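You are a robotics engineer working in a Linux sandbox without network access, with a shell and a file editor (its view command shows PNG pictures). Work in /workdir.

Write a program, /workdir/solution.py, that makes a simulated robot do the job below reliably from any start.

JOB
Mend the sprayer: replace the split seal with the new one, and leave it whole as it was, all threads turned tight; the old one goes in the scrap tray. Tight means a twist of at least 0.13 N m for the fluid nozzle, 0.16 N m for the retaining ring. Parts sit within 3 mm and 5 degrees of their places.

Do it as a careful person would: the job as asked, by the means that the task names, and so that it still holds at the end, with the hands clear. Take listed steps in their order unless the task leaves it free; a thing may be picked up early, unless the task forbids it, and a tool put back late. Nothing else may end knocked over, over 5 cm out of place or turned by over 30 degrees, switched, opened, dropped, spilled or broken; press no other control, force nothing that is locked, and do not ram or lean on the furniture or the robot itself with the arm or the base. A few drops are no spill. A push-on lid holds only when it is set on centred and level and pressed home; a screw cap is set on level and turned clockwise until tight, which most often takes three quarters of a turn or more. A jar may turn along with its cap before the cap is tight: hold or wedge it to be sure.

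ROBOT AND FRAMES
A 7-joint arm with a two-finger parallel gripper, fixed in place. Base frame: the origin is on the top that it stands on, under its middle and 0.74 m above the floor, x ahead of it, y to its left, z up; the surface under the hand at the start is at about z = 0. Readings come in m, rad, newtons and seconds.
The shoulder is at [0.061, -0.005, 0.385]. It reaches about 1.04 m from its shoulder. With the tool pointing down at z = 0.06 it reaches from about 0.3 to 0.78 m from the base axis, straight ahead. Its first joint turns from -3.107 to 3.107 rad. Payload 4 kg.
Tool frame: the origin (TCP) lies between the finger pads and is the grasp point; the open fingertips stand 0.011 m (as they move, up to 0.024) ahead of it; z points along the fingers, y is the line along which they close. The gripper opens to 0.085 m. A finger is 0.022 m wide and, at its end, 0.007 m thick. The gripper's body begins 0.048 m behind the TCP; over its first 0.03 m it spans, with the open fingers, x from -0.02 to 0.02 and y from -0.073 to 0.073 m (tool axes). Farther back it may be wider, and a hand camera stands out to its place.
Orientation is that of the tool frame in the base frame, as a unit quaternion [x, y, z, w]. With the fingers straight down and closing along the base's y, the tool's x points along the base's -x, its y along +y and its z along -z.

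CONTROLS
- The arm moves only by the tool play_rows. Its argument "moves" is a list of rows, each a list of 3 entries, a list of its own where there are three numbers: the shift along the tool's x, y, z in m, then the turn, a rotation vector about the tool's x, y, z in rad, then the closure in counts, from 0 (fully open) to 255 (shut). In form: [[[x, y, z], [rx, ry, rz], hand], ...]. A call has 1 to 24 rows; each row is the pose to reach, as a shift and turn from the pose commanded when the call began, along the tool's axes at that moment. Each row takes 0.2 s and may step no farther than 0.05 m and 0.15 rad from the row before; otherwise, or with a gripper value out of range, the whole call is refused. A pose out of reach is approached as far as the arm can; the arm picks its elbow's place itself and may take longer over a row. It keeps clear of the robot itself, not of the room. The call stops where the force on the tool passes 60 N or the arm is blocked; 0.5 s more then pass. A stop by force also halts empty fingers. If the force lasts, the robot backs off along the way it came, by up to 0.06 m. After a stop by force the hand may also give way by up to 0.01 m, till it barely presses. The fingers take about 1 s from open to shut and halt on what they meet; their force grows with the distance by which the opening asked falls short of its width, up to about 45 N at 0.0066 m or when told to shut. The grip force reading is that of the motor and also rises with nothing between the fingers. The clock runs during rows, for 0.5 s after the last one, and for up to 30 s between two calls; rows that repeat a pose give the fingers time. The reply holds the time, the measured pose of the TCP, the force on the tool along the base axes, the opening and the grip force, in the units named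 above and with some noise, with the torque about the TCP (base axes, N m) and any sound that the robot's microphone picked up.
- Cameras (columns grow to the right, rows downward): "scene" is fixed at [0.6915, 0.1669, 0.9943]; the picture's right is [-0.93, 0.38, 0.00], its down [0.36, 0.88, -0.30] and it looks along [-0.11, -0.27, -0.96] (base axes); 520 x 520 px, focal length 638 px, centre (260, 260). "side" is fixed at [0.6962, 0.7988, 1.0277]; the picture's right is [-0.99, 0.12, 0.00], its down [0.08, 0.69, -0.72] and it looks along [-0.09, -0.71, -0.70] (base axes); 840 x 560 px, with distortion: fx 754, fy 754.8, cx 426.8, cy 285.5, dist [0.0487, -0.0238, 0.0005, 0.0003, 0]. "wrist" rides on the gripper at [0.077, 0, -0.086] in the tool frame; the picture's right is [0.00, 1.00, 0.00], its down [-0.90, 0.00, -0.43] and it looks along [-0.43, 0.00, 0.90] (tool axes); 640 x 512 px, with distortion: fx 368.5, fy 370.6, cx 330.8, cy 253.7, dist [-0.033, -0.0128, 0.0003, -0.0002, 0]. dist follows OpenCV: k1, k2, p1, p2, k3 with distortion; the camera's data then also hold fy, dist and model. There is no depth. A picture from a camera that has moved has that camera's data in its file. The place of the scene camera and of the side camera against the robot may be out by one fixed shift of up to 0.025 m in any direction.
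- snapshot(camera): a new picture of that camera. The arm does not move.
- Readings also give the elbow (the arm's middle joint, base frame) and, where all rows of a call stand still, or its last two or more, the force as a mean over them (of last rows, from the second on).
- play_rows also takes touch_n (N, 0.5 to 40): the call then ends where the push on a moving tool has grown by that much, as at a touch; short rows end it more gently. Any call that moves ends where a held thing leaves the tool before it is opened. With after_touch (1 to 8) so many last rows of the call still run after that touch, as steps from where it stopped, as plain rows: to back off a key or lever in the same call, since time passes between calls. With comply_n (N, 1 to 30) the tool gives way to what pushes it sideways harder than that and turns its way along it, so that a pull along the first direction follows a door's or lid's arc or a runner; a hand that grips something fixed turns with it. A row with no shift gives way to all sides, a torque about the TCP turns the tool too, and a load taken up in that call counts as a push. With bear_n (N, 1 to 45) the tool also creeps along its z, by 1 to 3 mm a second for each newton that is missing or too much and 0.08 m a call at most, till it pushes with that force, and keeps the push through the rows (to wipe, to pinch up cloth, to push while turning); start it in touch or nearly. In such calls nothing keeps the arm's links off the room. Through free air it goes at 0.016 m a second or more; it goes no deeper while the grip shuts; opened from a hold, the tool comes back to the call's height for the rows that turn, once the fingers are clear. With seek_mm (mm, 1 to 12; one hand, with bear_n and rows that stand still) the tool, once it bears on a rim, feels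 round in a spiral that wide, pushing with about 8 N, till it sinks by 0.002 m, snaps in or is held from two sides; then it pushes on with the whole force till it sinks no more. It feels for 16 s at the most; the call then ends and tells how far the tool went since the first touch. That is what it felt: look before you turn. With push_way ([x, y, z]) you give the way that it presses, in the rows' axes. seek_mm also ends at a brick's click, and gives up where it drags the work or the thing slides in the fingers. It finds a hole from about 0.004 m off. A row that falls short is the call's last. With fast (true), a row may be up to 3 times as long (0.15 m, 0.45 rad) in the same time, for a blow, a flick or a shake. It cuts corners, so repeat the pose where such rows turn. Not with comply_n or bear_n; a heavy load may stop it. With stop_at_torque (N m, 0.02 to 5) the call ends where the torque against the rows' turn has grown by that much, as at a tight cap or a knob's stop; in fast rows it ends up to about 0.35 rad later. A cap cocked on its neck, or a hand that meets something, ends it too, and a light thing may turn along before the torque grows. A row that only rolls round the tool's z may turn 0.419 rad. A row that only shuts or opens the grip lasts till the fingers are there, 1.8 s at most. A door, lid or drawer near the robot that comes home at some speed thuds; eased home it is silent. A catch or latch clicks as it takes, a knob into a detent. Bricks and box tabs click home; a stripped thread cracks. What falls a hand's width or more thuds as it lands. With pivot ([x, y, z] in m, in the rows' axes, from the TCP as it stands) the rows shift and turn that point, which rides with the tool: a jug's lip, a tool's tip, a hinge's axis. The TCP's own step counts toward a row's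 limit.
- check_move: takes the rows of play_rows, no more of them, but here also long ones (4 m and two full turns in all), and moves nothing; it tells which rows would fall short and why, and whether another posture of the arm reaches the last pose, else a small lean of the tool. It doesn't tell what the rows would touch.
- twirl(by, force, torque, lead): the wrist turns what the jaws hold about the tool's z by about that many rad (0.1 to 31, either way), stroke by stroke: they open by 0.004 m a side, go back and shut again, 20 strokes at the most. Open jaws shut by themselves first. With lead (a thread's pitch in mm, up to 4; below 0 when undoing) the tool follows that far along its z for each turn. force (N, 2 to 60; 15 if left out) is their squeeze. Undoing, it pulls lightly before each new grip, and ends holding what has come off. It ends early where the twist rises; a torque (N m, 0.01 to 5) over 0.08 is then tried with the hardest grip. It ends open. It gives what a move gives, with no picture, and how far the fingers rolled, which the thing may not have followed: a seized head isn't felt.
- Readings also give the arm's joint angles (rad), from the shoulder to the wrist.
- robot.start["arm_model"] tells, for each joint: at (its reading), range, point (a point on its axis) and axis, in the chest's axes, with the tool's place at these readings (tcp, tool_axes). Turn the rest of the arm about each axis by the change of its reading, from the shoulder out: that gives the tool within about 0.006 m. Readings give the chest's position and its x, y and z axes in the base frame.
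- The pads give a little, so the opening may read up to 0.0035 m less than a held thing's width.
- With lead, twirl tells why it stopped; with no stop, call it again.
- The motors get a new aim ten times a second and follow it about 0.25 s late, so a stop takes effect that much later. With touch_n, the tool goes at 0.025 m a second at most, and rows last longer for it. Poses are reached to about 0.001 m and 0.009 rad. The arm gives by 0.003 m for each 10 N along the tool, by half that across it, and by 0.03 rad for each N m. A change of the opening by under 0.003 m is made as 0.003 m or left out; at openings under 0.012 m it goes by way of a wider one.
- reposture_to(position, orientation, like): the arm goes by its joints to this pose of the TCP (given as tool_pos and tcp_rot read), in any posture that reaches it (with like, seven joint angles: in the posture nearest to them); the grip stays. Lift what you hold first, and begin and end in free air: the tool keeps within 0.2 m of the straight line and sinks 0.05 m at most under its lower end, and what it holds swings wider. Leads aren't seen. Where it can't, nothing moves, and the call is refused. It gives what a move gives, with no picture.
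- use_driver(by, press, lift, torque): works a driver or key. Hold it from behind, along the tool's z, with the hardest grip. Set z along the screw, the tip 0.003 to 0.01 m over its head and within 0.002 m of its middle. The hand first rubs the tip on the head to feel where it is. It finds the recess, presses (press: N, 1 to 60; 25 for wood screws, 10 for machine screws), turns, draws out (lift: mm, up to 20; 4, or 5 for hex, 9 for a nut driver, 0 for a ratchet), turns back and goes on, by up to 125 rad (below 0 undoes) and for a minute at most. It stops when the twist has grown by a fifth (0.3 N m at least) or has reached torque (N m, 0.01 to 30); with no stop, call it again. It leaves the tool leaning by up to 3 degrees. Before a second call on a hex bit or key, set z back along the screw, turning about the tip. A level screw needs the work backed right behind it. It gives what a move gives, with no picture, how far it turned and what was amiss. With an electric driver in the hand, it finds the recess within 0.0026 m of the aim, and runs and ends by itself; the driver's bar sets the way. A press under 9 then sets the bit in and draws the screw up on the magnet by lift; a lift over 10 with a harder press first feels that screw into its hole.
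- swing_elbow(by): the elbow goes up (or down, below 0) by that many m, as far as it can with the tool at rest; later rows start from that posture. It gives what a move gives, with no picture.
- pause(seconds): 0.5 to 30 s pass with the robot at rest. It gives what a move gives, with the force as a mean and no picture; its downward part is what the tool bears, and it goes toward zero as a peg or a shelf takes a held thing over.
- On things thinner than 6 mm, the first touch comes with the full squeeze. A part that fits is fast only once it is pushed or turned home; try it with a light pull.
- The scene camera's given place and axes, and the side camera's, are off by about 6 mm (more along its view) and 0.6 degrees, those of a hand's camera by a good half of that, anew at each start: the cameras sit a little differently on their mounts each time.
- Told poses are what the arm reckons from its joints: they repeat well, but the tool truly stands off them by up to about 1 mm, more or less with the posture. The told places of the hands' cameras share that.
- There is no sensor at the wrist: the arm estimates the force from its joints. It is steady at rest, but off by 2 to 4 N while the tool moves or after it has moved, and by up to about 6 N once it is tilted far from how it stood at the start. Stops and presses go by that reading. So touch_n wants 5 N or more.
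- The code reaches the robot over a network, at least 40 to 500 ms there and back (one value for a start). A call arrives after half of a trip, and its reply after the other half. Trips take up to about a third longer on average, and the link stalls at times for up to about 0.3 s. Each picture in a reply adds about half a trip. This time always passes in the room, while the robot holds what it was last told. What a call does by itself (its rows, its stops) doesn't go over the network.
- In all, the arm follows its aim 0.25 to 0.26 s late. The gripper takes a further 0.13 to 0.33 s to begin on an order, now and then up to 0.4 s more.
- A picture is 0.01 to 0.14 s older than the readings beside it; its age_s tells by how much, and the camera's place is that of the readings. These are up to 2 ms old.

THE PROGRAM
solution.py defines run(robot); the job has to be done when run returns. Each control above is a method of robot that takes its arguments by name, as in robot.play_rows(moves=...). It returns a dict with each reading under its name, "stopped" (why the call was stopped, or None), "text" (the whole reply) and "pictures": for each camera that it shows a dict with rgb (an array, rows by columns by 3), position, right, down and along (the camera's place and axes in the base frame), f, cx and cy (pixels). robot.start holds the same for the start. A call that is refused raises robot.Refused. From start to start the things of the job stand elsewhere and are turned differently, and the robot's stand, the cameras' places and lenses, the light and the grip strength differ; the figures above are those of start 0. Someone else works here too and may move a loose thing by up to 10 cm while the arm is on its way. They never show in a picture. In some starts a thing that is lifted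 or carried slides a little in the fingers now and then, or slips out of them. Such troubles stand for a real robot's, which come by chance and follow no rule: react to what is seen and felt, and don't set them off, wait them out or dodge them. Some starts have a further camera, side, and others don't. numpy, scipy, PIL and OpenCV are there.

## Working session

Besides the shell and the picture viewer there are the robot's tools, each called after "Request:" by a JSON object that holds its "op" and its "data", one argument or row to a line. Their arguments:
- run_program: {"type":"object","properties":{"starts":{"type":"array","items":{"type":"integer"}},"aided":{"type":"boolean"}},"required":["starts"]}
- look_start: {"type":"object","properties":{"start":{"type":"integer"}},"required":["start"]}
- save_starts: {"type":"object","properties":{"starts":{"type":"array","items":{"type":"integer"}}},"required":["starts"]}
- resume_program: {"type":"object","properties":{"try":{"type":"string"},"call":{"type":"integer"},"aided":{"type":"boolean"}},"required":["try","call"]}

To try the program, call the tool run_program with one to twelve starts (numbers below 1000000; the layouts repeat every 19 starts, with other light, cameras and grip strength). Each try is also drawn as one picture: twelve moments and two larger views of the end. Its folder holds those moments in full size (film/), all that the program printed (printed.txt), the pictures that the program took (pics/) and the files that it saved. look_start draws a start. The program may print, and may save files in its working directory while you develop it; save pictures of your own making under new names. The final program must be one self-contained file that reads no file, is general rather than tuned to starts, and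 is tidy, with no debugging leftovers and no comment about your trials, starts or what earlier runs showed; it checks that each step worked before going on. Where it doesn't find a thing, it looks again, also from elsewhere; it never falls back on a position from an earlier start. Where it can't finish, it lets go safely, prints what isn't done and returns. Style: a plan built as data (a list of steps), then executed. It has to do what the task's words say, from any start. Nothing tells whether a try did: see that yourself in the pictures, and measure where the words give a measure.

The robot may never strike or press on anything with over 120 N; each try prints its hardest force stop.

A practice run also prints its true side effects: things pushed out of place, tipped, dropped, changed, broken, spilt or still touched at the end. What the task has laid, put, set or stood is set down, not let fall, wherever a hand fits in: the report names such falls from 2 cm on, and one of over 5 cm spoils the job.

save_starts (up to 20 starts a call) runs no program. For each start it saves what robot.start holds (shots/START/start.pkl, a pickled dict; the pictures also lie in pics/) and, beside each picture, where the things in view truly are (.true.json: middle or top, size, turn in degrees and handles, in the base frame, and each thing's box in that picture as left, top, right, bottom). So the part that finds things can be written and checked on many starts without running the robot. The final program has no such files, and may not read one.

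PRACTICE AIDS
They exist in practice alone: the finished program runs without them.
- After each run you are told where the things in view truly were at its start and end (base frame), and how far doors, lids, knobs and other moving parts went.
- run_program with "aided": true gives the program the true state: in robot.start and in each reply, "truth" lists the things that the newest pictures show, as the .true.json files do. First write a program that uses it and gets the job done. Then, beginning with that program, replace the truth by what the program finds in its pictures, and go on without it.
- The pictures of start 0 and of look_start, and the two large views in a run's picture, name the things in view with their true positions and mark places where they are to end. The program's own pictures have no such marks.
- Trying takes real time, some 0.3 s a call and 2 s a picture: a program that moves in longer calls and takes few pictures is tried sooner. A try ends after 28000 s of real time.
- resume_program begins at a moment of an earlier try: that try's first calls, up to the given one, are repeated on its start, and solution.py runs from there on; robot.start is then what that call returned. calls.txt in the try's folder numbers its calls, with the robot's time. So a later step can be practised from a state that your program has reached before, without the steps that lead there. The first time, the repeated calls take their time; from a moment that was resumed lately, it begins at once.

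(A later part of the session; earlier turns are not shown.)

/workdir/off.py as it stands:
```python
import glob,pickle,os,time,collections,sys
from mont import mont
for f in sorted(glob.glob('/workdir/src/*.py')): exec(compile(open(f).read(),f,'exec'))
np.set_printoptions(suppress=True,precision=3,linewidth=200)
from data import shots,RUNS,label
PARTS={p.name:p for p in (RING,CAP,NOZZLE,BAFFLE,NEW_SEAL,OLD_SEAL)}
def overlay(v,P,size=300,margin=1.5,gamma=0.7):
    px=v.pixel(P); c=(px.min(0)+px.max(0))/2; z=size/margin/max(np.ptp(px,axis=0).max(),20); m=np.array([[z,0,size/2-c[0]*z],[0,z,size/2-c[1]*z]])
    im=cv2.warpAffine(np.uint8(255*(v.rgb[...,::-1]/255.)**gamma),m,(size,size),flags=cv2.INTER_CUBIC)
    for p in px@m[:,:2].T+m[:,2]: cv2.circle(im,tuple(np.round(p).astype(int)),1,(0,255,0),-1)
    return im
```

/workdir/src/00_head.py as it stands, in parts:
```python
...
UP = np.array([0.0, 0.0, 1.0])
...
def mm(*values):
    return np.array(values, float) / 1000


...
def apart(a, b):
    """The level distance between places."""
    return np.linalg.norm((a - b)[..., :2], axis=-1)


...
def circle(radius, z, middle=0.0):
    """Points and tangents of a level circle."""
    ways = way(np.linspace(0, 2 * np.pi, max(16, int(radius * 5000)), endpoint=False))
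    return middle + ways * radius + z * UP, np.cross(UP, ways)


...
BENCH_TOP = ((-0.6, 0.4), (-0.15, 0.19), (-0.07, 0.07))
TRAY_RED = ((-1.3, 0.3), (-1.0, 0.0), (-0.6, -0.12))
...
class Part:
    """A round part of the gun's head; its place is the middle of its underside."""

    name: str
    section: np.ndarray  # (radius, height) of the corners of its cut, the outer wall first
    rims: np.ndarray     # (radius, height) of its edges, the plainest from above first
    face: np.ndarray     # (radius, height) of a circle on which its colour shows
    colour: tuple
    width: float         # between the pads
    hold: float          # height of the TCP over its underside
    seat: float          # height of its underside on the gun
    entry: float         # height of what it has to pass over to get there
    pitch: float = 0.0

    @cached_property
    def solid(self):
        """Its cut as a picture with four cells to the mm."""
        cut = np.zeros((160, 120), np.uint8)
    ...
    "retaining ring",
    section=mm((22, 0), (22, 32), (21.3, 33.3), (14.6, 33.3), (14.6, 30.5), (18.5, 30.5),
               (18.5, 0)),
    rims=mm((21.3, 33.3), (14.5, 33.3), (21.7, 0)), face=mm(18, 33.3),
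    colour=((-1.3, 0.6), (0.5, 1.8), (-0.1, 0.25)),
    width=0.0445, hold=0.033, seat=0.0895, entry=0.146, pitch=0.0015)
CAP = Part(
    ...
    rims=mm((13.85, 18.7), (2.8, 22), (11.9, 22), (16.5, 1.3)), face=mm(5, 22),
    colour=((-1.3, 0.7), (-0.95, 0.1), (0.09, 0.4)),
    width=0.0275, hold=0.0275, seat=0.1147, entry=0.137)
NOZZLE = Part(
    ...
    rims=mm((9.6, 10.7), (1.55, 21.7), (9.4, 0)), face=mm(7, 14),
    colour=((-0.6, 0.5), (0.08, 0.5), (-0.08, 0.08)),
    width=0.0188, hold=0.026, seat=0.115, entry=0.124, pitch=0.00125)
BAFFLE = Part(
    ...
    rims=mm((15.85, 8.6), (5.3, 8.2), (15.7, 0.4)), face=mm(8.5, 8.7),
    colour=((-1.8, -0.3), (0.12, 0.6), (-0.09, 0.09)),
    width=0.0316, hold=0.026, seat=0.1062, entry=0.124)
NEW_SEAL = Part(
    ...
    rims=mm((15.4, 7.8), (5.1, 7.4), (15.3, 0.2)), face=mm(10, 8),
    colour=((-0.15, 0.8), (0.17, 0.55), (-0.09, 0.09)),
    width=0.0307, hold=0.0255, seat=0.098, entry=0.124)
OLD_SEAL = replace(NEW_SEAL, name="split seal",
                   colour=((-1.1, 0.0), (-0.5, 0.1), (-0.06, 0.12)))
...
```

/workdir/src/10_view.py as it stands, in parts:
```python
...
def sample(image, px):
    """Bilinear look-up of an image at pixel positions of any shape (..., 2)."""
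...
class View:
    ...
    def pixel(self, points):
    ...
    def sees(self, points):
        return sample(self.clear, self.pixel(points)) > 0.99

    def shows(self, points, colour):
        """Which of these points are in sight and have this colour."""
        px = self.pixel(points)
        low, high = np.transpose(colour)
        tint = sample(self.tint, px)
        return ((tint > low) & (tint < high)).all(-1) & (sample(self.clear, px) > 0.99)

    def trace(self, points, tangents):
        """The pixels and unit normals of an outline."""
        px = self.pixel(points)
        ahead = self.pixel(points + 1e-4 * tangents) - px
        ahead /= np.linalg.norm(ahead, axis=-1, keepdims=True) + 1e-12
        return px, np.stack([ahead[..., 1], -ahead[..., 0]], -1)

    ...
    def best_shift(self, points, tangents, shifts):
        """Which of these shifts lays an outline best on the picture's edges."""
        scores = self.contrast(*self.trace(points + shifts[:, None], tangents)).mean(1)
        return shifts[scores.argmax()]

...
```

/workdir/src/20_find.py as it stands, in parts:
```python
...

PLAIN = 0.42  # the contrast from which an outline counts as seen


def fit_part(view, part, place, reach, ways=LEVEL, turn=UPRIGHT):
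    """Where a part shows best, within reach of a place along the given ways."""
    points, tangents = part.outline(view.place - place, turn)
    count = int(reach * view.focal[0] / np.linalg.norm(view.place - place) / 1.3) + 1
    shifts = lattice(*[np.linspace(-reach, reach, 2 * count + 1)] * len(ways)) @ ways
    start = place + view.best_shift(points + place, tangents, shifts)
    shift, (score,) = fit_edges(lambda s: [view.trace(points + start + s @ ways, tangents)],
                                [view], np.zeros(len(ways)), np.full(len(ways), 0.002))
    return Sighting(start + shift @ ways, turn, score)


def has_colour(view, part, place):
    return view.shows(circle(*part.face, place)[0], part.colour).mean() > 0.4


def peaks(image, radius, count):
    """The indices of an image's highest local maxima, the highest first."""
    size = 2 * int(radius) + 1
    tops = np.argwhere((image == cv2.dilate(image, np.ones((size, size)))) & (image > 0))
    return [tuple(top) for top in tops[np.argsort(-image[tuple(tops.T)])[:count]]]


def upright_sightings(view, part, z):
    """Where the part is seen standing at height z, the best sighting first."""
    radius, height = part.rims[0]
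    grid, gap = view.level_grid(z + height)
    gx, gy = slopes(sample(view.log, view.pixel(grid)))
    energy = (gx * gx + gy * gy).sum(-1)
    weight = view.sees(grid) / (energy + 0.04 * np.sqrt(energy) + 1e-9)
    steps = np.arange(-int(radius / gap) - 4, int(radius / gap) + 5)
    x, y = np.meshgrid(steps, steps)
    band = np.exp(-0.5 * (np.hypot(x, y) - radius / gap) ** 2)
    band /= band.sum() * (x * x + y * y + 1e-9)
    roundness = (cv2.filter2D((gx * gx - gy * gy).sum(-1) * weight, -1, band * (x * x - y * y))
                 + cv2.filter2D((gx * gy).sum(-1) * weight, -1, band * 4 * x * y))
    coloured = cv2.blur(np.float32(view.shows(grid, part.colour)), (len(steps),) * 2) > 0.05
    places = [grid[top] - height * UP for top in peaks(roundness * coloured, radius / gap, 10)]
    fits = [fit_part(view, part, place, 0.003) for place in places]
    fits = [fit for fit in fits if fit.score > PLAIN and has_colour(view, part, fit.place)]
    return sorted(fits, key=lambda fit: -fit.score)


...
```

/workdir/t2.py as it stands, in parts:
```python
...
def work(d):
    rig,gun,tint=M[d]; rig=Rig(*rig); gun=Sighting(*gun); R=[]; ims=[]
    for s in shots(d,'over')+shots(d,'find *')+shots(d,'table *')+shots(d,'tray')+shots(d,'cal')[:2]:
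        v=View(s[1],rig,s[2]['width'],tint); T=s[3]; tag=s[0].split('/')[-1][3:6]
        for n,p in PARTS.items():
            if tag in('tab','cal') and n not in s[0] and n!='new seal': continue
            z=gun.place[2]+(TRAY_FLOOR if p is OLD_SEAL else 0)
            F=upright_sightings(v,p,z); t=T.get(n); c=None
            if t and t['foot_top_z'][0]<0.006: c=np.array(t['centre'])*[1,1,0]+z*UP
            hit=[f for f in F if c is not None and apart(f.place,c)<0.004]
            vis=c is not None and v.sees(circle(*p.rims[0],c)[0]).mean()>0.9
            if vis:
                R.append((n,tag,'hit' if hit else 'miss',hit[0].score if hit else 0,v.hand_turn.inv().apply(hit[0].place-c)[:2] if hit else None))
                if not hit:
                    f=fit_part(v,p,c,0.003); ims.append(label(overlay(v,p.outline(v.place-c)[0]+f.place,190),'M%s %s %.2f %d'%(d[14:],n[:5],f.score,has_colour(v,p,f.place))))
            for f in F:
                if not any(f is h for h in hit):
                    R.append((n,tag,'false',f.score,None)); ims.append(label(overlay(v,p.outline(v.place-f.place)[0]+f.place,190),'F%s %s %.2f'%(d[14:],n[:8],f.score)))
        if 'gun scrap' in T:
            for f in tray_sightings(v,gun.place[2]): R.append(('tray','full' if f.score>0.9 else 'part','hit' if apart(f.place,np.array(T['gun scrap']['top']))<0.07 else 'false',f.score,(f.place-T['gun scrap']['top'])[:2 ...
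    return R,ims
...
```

View /workdir/v/s.png

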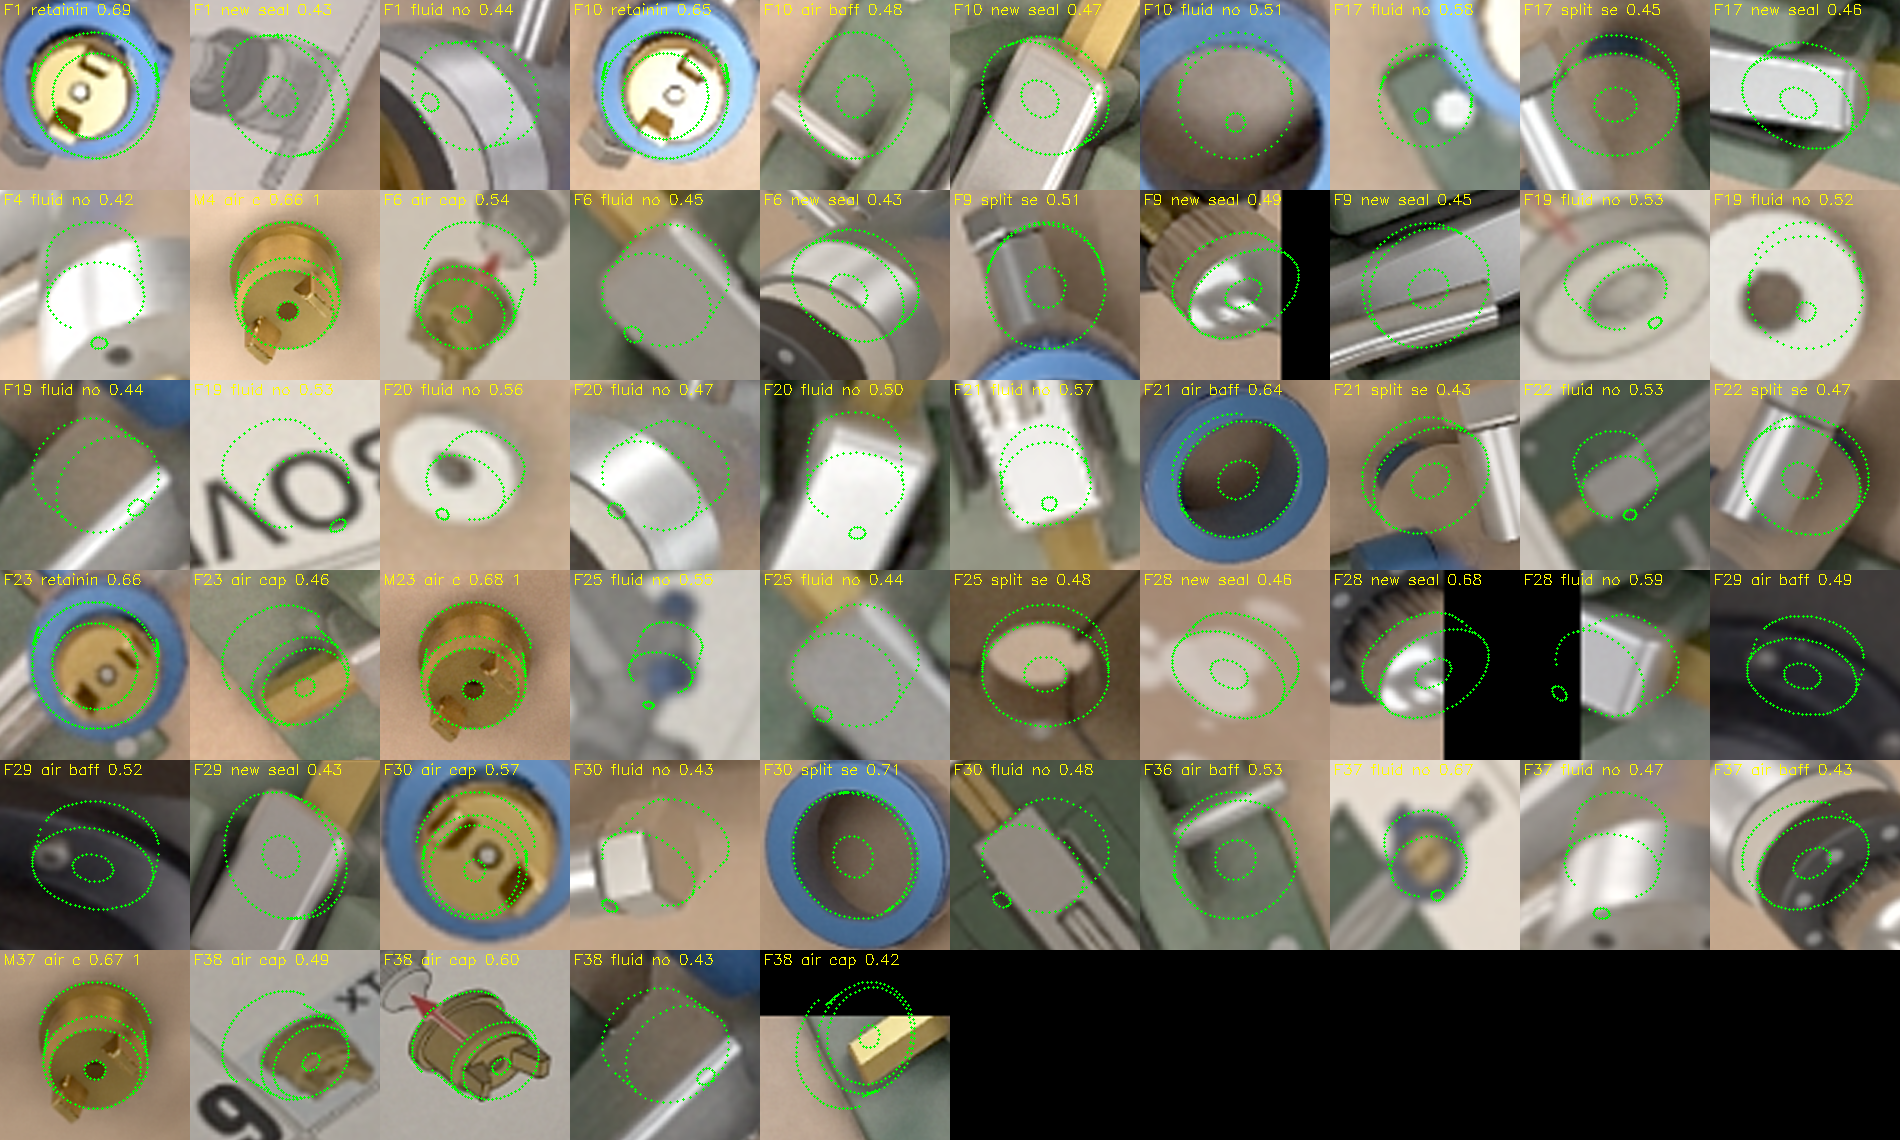

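```bash
cd /workdir; python3 - <<'E'
import re
p='src/00_head.py'; s=open(p).read()
s=s.replace("rims=mm((21.3, 33.3), (14.5, 33.3), (21.7, 0)), face=mm(18, 33.3),","rims=mm((21.1, 32.4), (14.35, 32.4), (21.3, -0.5)), face=mm(18, 32.4),")
s=s.replace("section=mm((22, 0), (22, 32), (21.3, 33.3), (14.6, 33.3), (14.6, 30.5), (18.5, 30.5),\n               (18.5, 0)),","section=mm((21.3, 0), (21.3, 32.4), (14.4, 32.4), (14.4, 30), (18.5, 30), (18.5, 0)),")
s=s.replace("    colour: tuple\n","    colour: tuple\n    plain: float         # the contrast from which its outline counts as seen\n")
for a,b in [("(-0.1, 0.25)),\n",0.58),("(0.09, 0.4)),\n",0.52),("(-0.08, 0.08)),\n",0.46),("(0.12, 0.6), (-0.09, 0.09)),\n",0.58),("(0.17, 0.55), (-0.09, 0.09)),\n",0.55)]:
    assert s.count(a)==1,a; s=s.replace(a,a[:-1]+" plain=%s,\n"%b)
open(p,'w').write(s)
p='src/10_view.py'; s=open(p).read()
s=s.replace('''    def trace(self, points, tangents):''','''    def shows_ground(self, points, colour=BENCH_TOP):
        """The share of those points in sight that have this colour or lie in glare."""
        points = points[self.sees(points)]
        glare = sample(self.rgb, self.pixel(points)).max(-1) > 248
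        return (self.shows(points, colour) | glare).sum() / max(len(points), 1)

    def trace(self, points, tangents):''')
open(p,'w').write(s)
p='src/20_find.py'; s=open(p).read()
s=s.replace('''PLAIN = 0.42  # the contrast from which an outline counts as seen


''','')
s=s.replace("view.best_shift(points + place, tangents, shifts)","view.best_shift(points[::2] + place, tangents[::2], shifts)")
s=s.replace('''def has_colour(view, part, place):
    return view.shows(circle(*part.face, place)[0], part.colour).mean() > 0.4
''','''def is_seen(view, part, fit):
    """Whether a fit has the part's outline and its colour."""
    face = circle(*part.face, fit.place)[0]
    return fit.score > part.plain and view.shows(face, part.colour).mean() > 0.4
''')
s=s.replace('''def upright_sightings(view, part, z):
    """Where the part is seen standing at height z, the best sighting first."""''','''def upright_sightings(view, part, z, ground=None):
    """Where the part is seen standing at height z on ground of this colour, the best first."""''')
s=s.replace('''    places = [grid[top] - height * UP for top in peaks(roundness * coloured, radius / gap, 10)]
    fits = [fit_part(view, part, place, 0.003) for place in places]
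    fits = [fit for fit in fits if fit.score > PLAIN and has_colour(view, part, fit.place)]
    return sorted(fits, key=lambda fit: -fit.score)''','''    tops = [grid[top] for top in peaks(roundness * coloured, radius / gap, 25)]
    if ground:
        tops = [top for top in tops
                if view.shows_ground(circle(radius + 0.008, 0, top)[0], ground) > 0.55]
    fits = [fit_part(view, part, top - height * UP, 0.007) for top in tops[:6]]
    return sorted((fit for fit in fits if is_seen(view, part, fit)), key=lambda fit: -fit.score)''')
open(p,'w').write(s)
s=open('t2.py').read()
s=s.replace("F=upright_sightings(v,p,z)","F=upright_sightings(v,p,z,TRAY_RED if p is OLD_SEAL else BENCH_TOP)").replace("has_colour(v,p,f.place)","is_seen(v,p,f)").replace("if not any(f is h for h in hit):","if not any(f is h for h in hit) and apart(f.place,gun.place)>0.04:")
open('t2.py','w').write(s)
E
python3 t2.py
```

```text
('air baffle', 'fin', 'hit') 17 [0.73 0.76 0.81] [ 0.15 -0.28] [0.85 0.47]
('air baffle', 'tab', 'false') 1 [0.8 0.8 0.8]
('air baffle', 'tab', 'hit') 34 [0.75 0.8  0.82] [ 0.15 -0.19] [0.75 0.46]
('air baffle', 'tab', 'miss') 1 [0. 0. 0.]
('air cap', 'fin', 'false') 1 [0.53 0.53 0.53]
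('air cap', 'fin', 'hit') 47 [0.6  0.68 0.79] [ 0.03 -0.18] [0.6  0.59]
('air cap', 'fin', 'miss') 4 [0. 0. 0.]
('air cap', 'tab', 'hit') 29 [0.65 0.7  0.74] [ 0.01 -0.1 ] [0.55 0.44]
('air cap', 'tab', 'miss') 5 [0. 0. 0.]
('air cap', 'tra', 'hit') 1 [0.74 0.74 0.74] [2.98 0.06] [0. 0.]
('fluid nozzle', 'fin', 'false') 32 [0.46 0.51 0.59]
('fluid nozzle', 'fin', 'hit') 36 [0.52 0.6  0.66] [ 0.02 -0.21] [0.79 0.63]
('fluid nozzle', 'fin', 'miss') 1 [0. 0. 0.]
('fluid nozzle', 'ove', 'false') 31 [0.46 0.54 0.62]
('fluid nozzle', 'tab', 'hit') 34 [0.53 0.58 0.65] [-0.24 -0.28] [0.67 0.57]
('fluid nozzle', 'tra', 'false') 1 [0.51 0.51 0.51]
('fluid nozzle', 'tra', 'hit') 2 [0.62 0.63 0.64] [-0.83  0.78] [0.51 0.06]
('fluid nozzle', 'tra', 'miss') 1 [0. 0. 0.]
('new seal', 'cal', 'hit') 19 [0.64 0.76 0.78] [ 0.04 -0.07] [0.46 0.57]
('new seal', 'fin', 'false') 2 [0.62 0.63 0.63]
('new seal', 'fin', 'hit') 19 [0.76 0.81 0.85] [ 0.09 -0.26] [0.53 0.56]
('new seal', 'ove', 'hit') 12 [0.71 0.83 0.85] [-0.04  0.13] [1.   1.08]
('new seal', 'ove', 'miss') 1 [0. 0. 0.]
('new seal', 'tab', 'hit') 20 [0.74 0.77 0.81] [ 0.17 -0.4 ] [0.57 0.5 ]
('new seal', 'tab', 'miss') 1 [0. 0. 0.]
('retaining ring', 'fin', 'hit') 65 [0.75 0.78 0.84] [ 0.26 -0.27] [0.67 0.49]
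('retaining ring', 'tab', 'hit') 34 [0.72 0.74 0.77] [ 0.15 -0.14] [0.75 0.45]
('split seal', 'fin', 'hit') 8 [0.76 0.79 0.81] [ 0.4  -0.76] [0.31 0.4 ]
('split seal', 'tab', 'hit') 17 [0.64 0.71 0.8 ] [ 0.48 -0.04] [0.58 0.51]
('tray', 'full', 'hit') 51 [0.92 1.05 1.17] [-1.94 -0.95] [7.29 2.91]
('tray', 'part', 'hit') 16 [0.28 0.71 0.89] [ 27.08 -12.04] [29.64 13.98]
114.93605613708496 82
```

View /workdir/v/s.png

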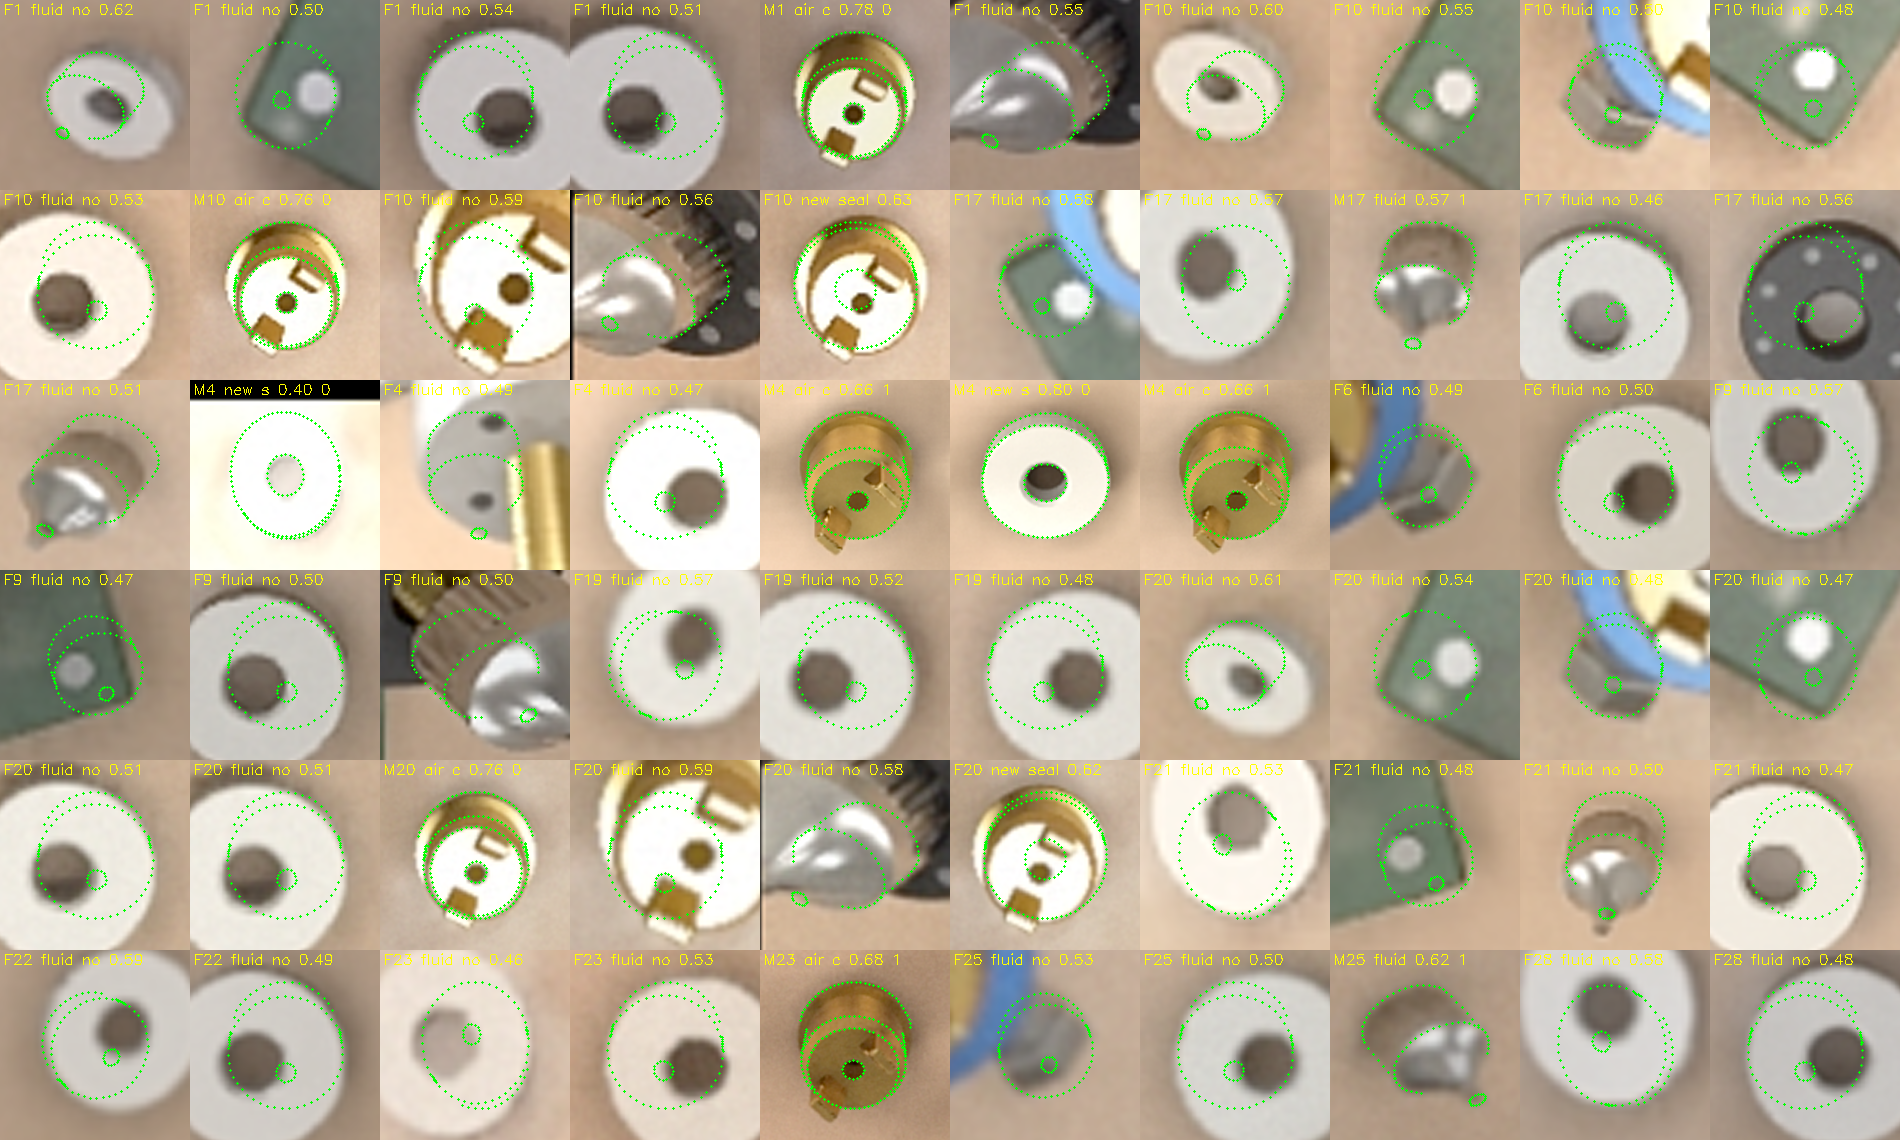

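```bash
cd /workdir && ls && cat src/00_head.py
```

```text
M0.pkl
M1.pkl
M2.pkl
M3.pkl
MF.pkl
__pycache__
base.py
cal1.py
cal2.py
cal3.py
cal4.py
col1.py
data.py
ex1.py
ex2.py
ex3.py
ex4.py
ex5.py
ex6.py
ex7.py
ex8.py
geo.py
horn.py
mont.py
off.py
old_view.py
par1.py
pics
runs
shots
show.py
solution.py
src
start0
t1.py
t2.py
top.py
v
vis0.py
"""Mend the spray gun: strip its head, scrap the split seal and rebuild it on the new one.

Things are found by fitting their outlines to the edges in the wrist camera's pictures.
Lengths are in m and angles in rad, but for the tables that are given with mm().
"""

import itertools
from dataclasses import dataclass, replace
from functools import cached_property
from typing import NamedTuple

import cv2
import numpy as np
from scipy.ndimage import distance_transform_edt, gaussian_filter1d
from scipy.spatial.transform import Rotation as Rot


class Setback(Exception):
    """A step did not work out; it may be tried again."""


# ---------------------------------------------------------------- geometry

UP = np.array([0.0, 0.0, 1.0])
LEVEL = np.eye(3)[:2]
UPRIGHT = Rot.identity()


def mm(*values):
    return np.array(values, float) / 1000


def wrap(angle, period=2 * np.pi):
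    return (angle + period / 2) % period - period / 2


def way(angle):
    """The level unit vector at this angle, or one for each of several."""
    return np.stack([np.cos(angle), np.sin(angle), 0 * angle], -1)


def spin(angle):
    return Rot.from_rotvec(angle * UP)


def apart(a, b):
    """The level distance between places."""
    return np.linalg.norm((a - b)[..., :2], axis=-1)


def lattice(*axes):
    return np.stack(np.meshgrid(*axes, indexing="ij"), -1).reshape(-1, len(axes))


def circle(radius, z, middle=0.0):
    """Points and tangents of a level circle."""
    ways = way(np.linspace(0, 2 * np.pi, max(16, int(radius * 5000)), endpoint=False))
    return middle + ways * radius + z * UP, np.cross(UP, ways)


def line(start, end, gap=0.0015):
    """Points and tangents of a straight line."""
    length = np.linalg.norm(end - start)
    count = max(2, int(length / gap))
    shares = (np.arange(count)[:, None] + 0.5) / count
    return start + shares * (end - start), np.tile((end - start) / length, (count, 1))


def join(outlines):
    return tuple(np.concatenate(each) for each in zip(*outlines))


# ---------------------------------------------------------------- the things

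# A colour is three ranges, each against the bench top: lightness, blue over red, and green.
BENCH_TOP = ((-0.6, 0.4), (-0.15, 0.19), (-0.07, 0.07))
TRAY_RED = ((-1.3, 0.3), (-1.0, 0.0), (-0.6, -0.12))
STAND_GREEN = ((-1.0, -0.05), (0.05, 0.65), (0.045, 0.25))


@dataclass(frozen=True, eq=False)
class Part:
    """A round part of the gun's head; its place is the middle of its underside."""

    name: str
    section: np.ndarray  # (radius, height) of the corners of its cut, the outer wall first
    rims: np.ndarray     # (radius, height) of its edges, the plainest from above first
    face: np.ndarray     # (radius, height) of a circle on which its colour shows
    colour: tuple
    plain: float         # the contrast from which its outline counts as seen
    width: float         # between the pads
    hold: float          # height of the TCP over its underside
    seat: float          # height of its underside on the gun
    entry: float         # height of what it has to pass over to get there
    pitch: float = 0.0

    @cached_property
    def solid(self):
        """Its cut as a picture with four cells to the mm."""
        cut = np.zeros((160, 120), np.uint8)
        cv2.fillPoly(cut, [np.int32(self.section * 4000 + [0, 8])], 1)
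        return cv2.erode(cut, np.ones((3, 3), np.uint8))

    def hides(self, points, eye):
        """Which of these points, in its own frame, it hides from the eye."""
        rays = (eye - points) / np.linalg.norm(eye - points, axis=1, keepdims=True)
        along = np.arange(0.0015, 0.06, 0.0007)[:, None]
        x, y, z = (points[:, None] + rays[:, None] * along).T * 4000
        cells = np.clip(z + 8, 0, 159).astype(int), np.clip(np.hypot(x, y), 0, 119).astype(int)
        return self.solid[cells].any(0)

    def outline(self, eye, turn=UPRIGHT):
        """Its edges as they show to an eye at this offset from its place."""
        eye = turn.inv().apply(eye)
        edges = [circle(*rim) for rim in self.rims]
        (radius, low), (_, high) = self.section[:2]
        if np.hypot(*eye[:2]) > 3 * radius:
            for side in (1, -1):
                angle = np.arctan2(eye[1], eye[0]) + side * np.arccos(radius / np.hypot(*eye[:2]))
                edges.append(line(radius * way(angle) + low * UP, radius * way(angle) + high * UP))
        points, tangents = join(edges)
        shown = ~self.hides(points, eye)
        return turn.apply(points[shown]), turn.apply(tangents[shown])


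RING = Part(
    "retaining ring",
    section=mm((21.3, 0), (21.3, 32.4), (14.4, 32.4), (14.4, 30), (18.5, 30), (18.5, 0)),
    rims=mm((21.1, 32.4), (14.35, 32.4), (21.3, -0.5)), face=mm(18, 32.4),
    colour=((-1.3, 0.6), (0.5, 1.8), (-0.1, 0.25)), plain=0.58,
    width=0.0445, hold=0.033, seat=0.0895, entry=0.146, pitch=0.0015)
CAP = Part(
    "air cap",
    section=mm((14, 3), (14, 19), (12, 22), (0, 22), (0, 20), (10, 12), (10, 0), (16.5, 0),
               (16.5, 3)),
    rims=mm((13.85, 18.7), (2.8, 22), (11.9, 22), (16.5, 1.3)), face=mm(5, 22),
    colour=((-1.3, 0.7), (-0.95, 0.1), (0.09, 0.4)), plain=0.52,
    width=0.0275, hold=0.0275, seat=0.1147, entry=0.137)
NOZZLE = Part(
    "fluid nozzle",
    section=mm((9.5, 0), (9.5, 10), (5, 17), (1.6, 21.7), (0, 21.7), (0, 0)),
    rims=mm((9.6, 10.7), (1.55, 21.7), (9.4, 0)), face=mm(7, 14),
    colour=((-0.6, 0.5), (0.08, 0.5), (-0.08, 0.08)), plain=0.46,
    width=0.0188, hold=0.026, seat=0.115, entry=0.124, pitch=0.00125)
BAFFLE = Part(
    "air baffle",
    section=mm((16, 0), (16, 8.7), (5.3, 8.7), (5.3, 0)),
    rims=mm((15.85, 8.6), (5.3, 8.2), (15.7, 0.4)), face=mm(8.5, 8.7),
    colour=((-1.8, -0.3), (0.12, 0.6), (-0.09, 0.09)), plain=0.58,
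    width=0.0316, hold=0.026, seat=0.1062, entry=0.124)
NEW_SEAL = Part(
    "new seal",
    section=mm((15.4, 0), (15.4, 8), (5.2, 8), (5.2, 0)),
    rims=mm((15.4, 7.8), (5.1, 7.4), (15.3, 0.2)), face=mm(10, 8),
    colour=((-0.15, 0.8), (0.17, 0.55), (-0.09, 0.09)), plain=0.55,
    width=0.0307, hold=0.0255, seat=0.098, entry=0.124)
OLD_SEAL = replace(NEW_SEAL, name="split seal",
                   colour=((-1.1, 0.0), (-0.5, 0.1), (-0.06, 0.12)))

THREAD = 6 * np.pi  # both threads take three turns
TRAY_FLOOR, TRAY_RIM, TRAY_SIZE = 0.004, 0.026, (0.10, 0.13)

# The gun's frame lies on the bench under its head, with x toward its handle.
GUN_BOXES = mm(((-23, 23), (-23, 23), (0, 146)), ((-56, 0), (-11, 11), (50, 80)),
               ((-12, 12), (-38, 0), (0, 70)), ((0, 160), (-35, 35), (0, 80)),
               ((20, 150), (-56, 56), (0, 10)), ((85, 105), (0, 62), (0, 50)))
STAND_TOP = lattice(mm(45, 55, 65, 110, 120), mm(-48, -40, 40, 48), mm(6))
STAND_EDGES = join(
    [circle(0.0039, 0.0094, mm(x, y, 0)) for x in (33, 136.9) for y in (-42.9, 42.9)]
    + [line(mm(20, y, 5.2), mm(150, y, 5.2), 0.006) for y in (-54.9, 54.9)]
    + [line(mm(x, 20 * side, 5.2), mm(x, 50 * side, 5.2), 0.005)
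       for x in (19.7, 150) for side in (1, -1)])
HEAD_EDGES = join([circle(*rim) for rim in mm((21.3, 122.8), (2.85, 136.7), (1.67, 136.7))])


def horn_edges():
    """Points and tangents on the cap's two horns, and the normals of the faces meeting there."""
    foot, top = lattice(mm(22), mm(-3.7, 3.7), mm(5.5, 12.1)), \
        lattice(mm(30.8), mm(-3.8, 3.8), mm(9.1, 11.8))
    edges = []
    for side in (1, -1):
        corners = np.r_[foot, top][:, ::-1] * [side, side, 1]
        for first, bit in itertools.product(range(8), (1, 2, 4)):
            if not first & bit:
                points, tangents = line(corners[first], corners[first + bit], 0.001)
                normals = []
                for other in {1, 2, 4} - {bit}:
                    a, b, c, d = corners[np.arange(8) & other == first & other]
                    normal = np.cross(d - a, c - b)
                    normals.append(normal * np.sign(normal @ (a - corners.mean(0))))
                edges.append((points, tangents, np.tile(normals, (len(points), 1, 1))))
    return join(edges)


HORN_EDGES, HORN_WIDTH = horn_edges(), 0.0075


# ---------------------------------------------------------------- the hand

WIDE_OPEN = 0.085
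HAND_BOXES = mm(((-40, 40), (-40, 40), (-200, -78)), ((40, 100), (-20, 20), (-120, -75)),
                ((40, 90), (-50, 50), (-170, -125)), ((-62, -30), (-25, 25), (-120, -75)))


def tip_reach(opening):
    """How far the fingertips stand ahead of the TCP."""
    return np.sqrt(0.0565 ** 2 - (opening / 2 - 0.0055) ** 2) - 0.0317


def finger_boxes(opening):
    """Boxes in the tool frame that hold the fingers and the gripper's body."""
    half, tip = 500 * opening, 1000 * tip_reach(opening)
    right = mm(((-11.8, 11.8), (half - 0.6, half + 9), (-20, tip + 0.8)),
               ((-11.8, 11.8), (half, half + 18), (-30, tip - 12)),
               ((-18, 18), (half, half + 32), (-45, tip - 36)),
               ((-20, 20), (0, 73), (-78, -47)))
    return np.r_[right, right * [[1], [-1], [1]]]


def pad_edges():
    """The edges of the wide open pads that face the wrist camera, in the tool frame."""
    ends = mm(((10.4, 44.4, -23.7), (10.4, 44.4, 6.5)), ((10.4, 49.6, -23.7), (10.4, 49.6, 6.5)),
              ((10.4, 45.4, -25.7), (10.4, 48.6, -25.7)), ((10.4, 45.4, 8.5), (10.4, 48.6, 8.5)),
              ((-11.45, 42.9, -21.7), (-11.45, 42.9, 6.8)), ((-6.5, 42.9, 11.8), (5.4, 42.9, 11.8)))
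    return join(line(a, b, min(0.002, np.linalg.norm(b - a) / 8))
                for a, b in np.r_[ends, ends * [1, -1, 1]])


PAD_EDGES = pad_edges()
```

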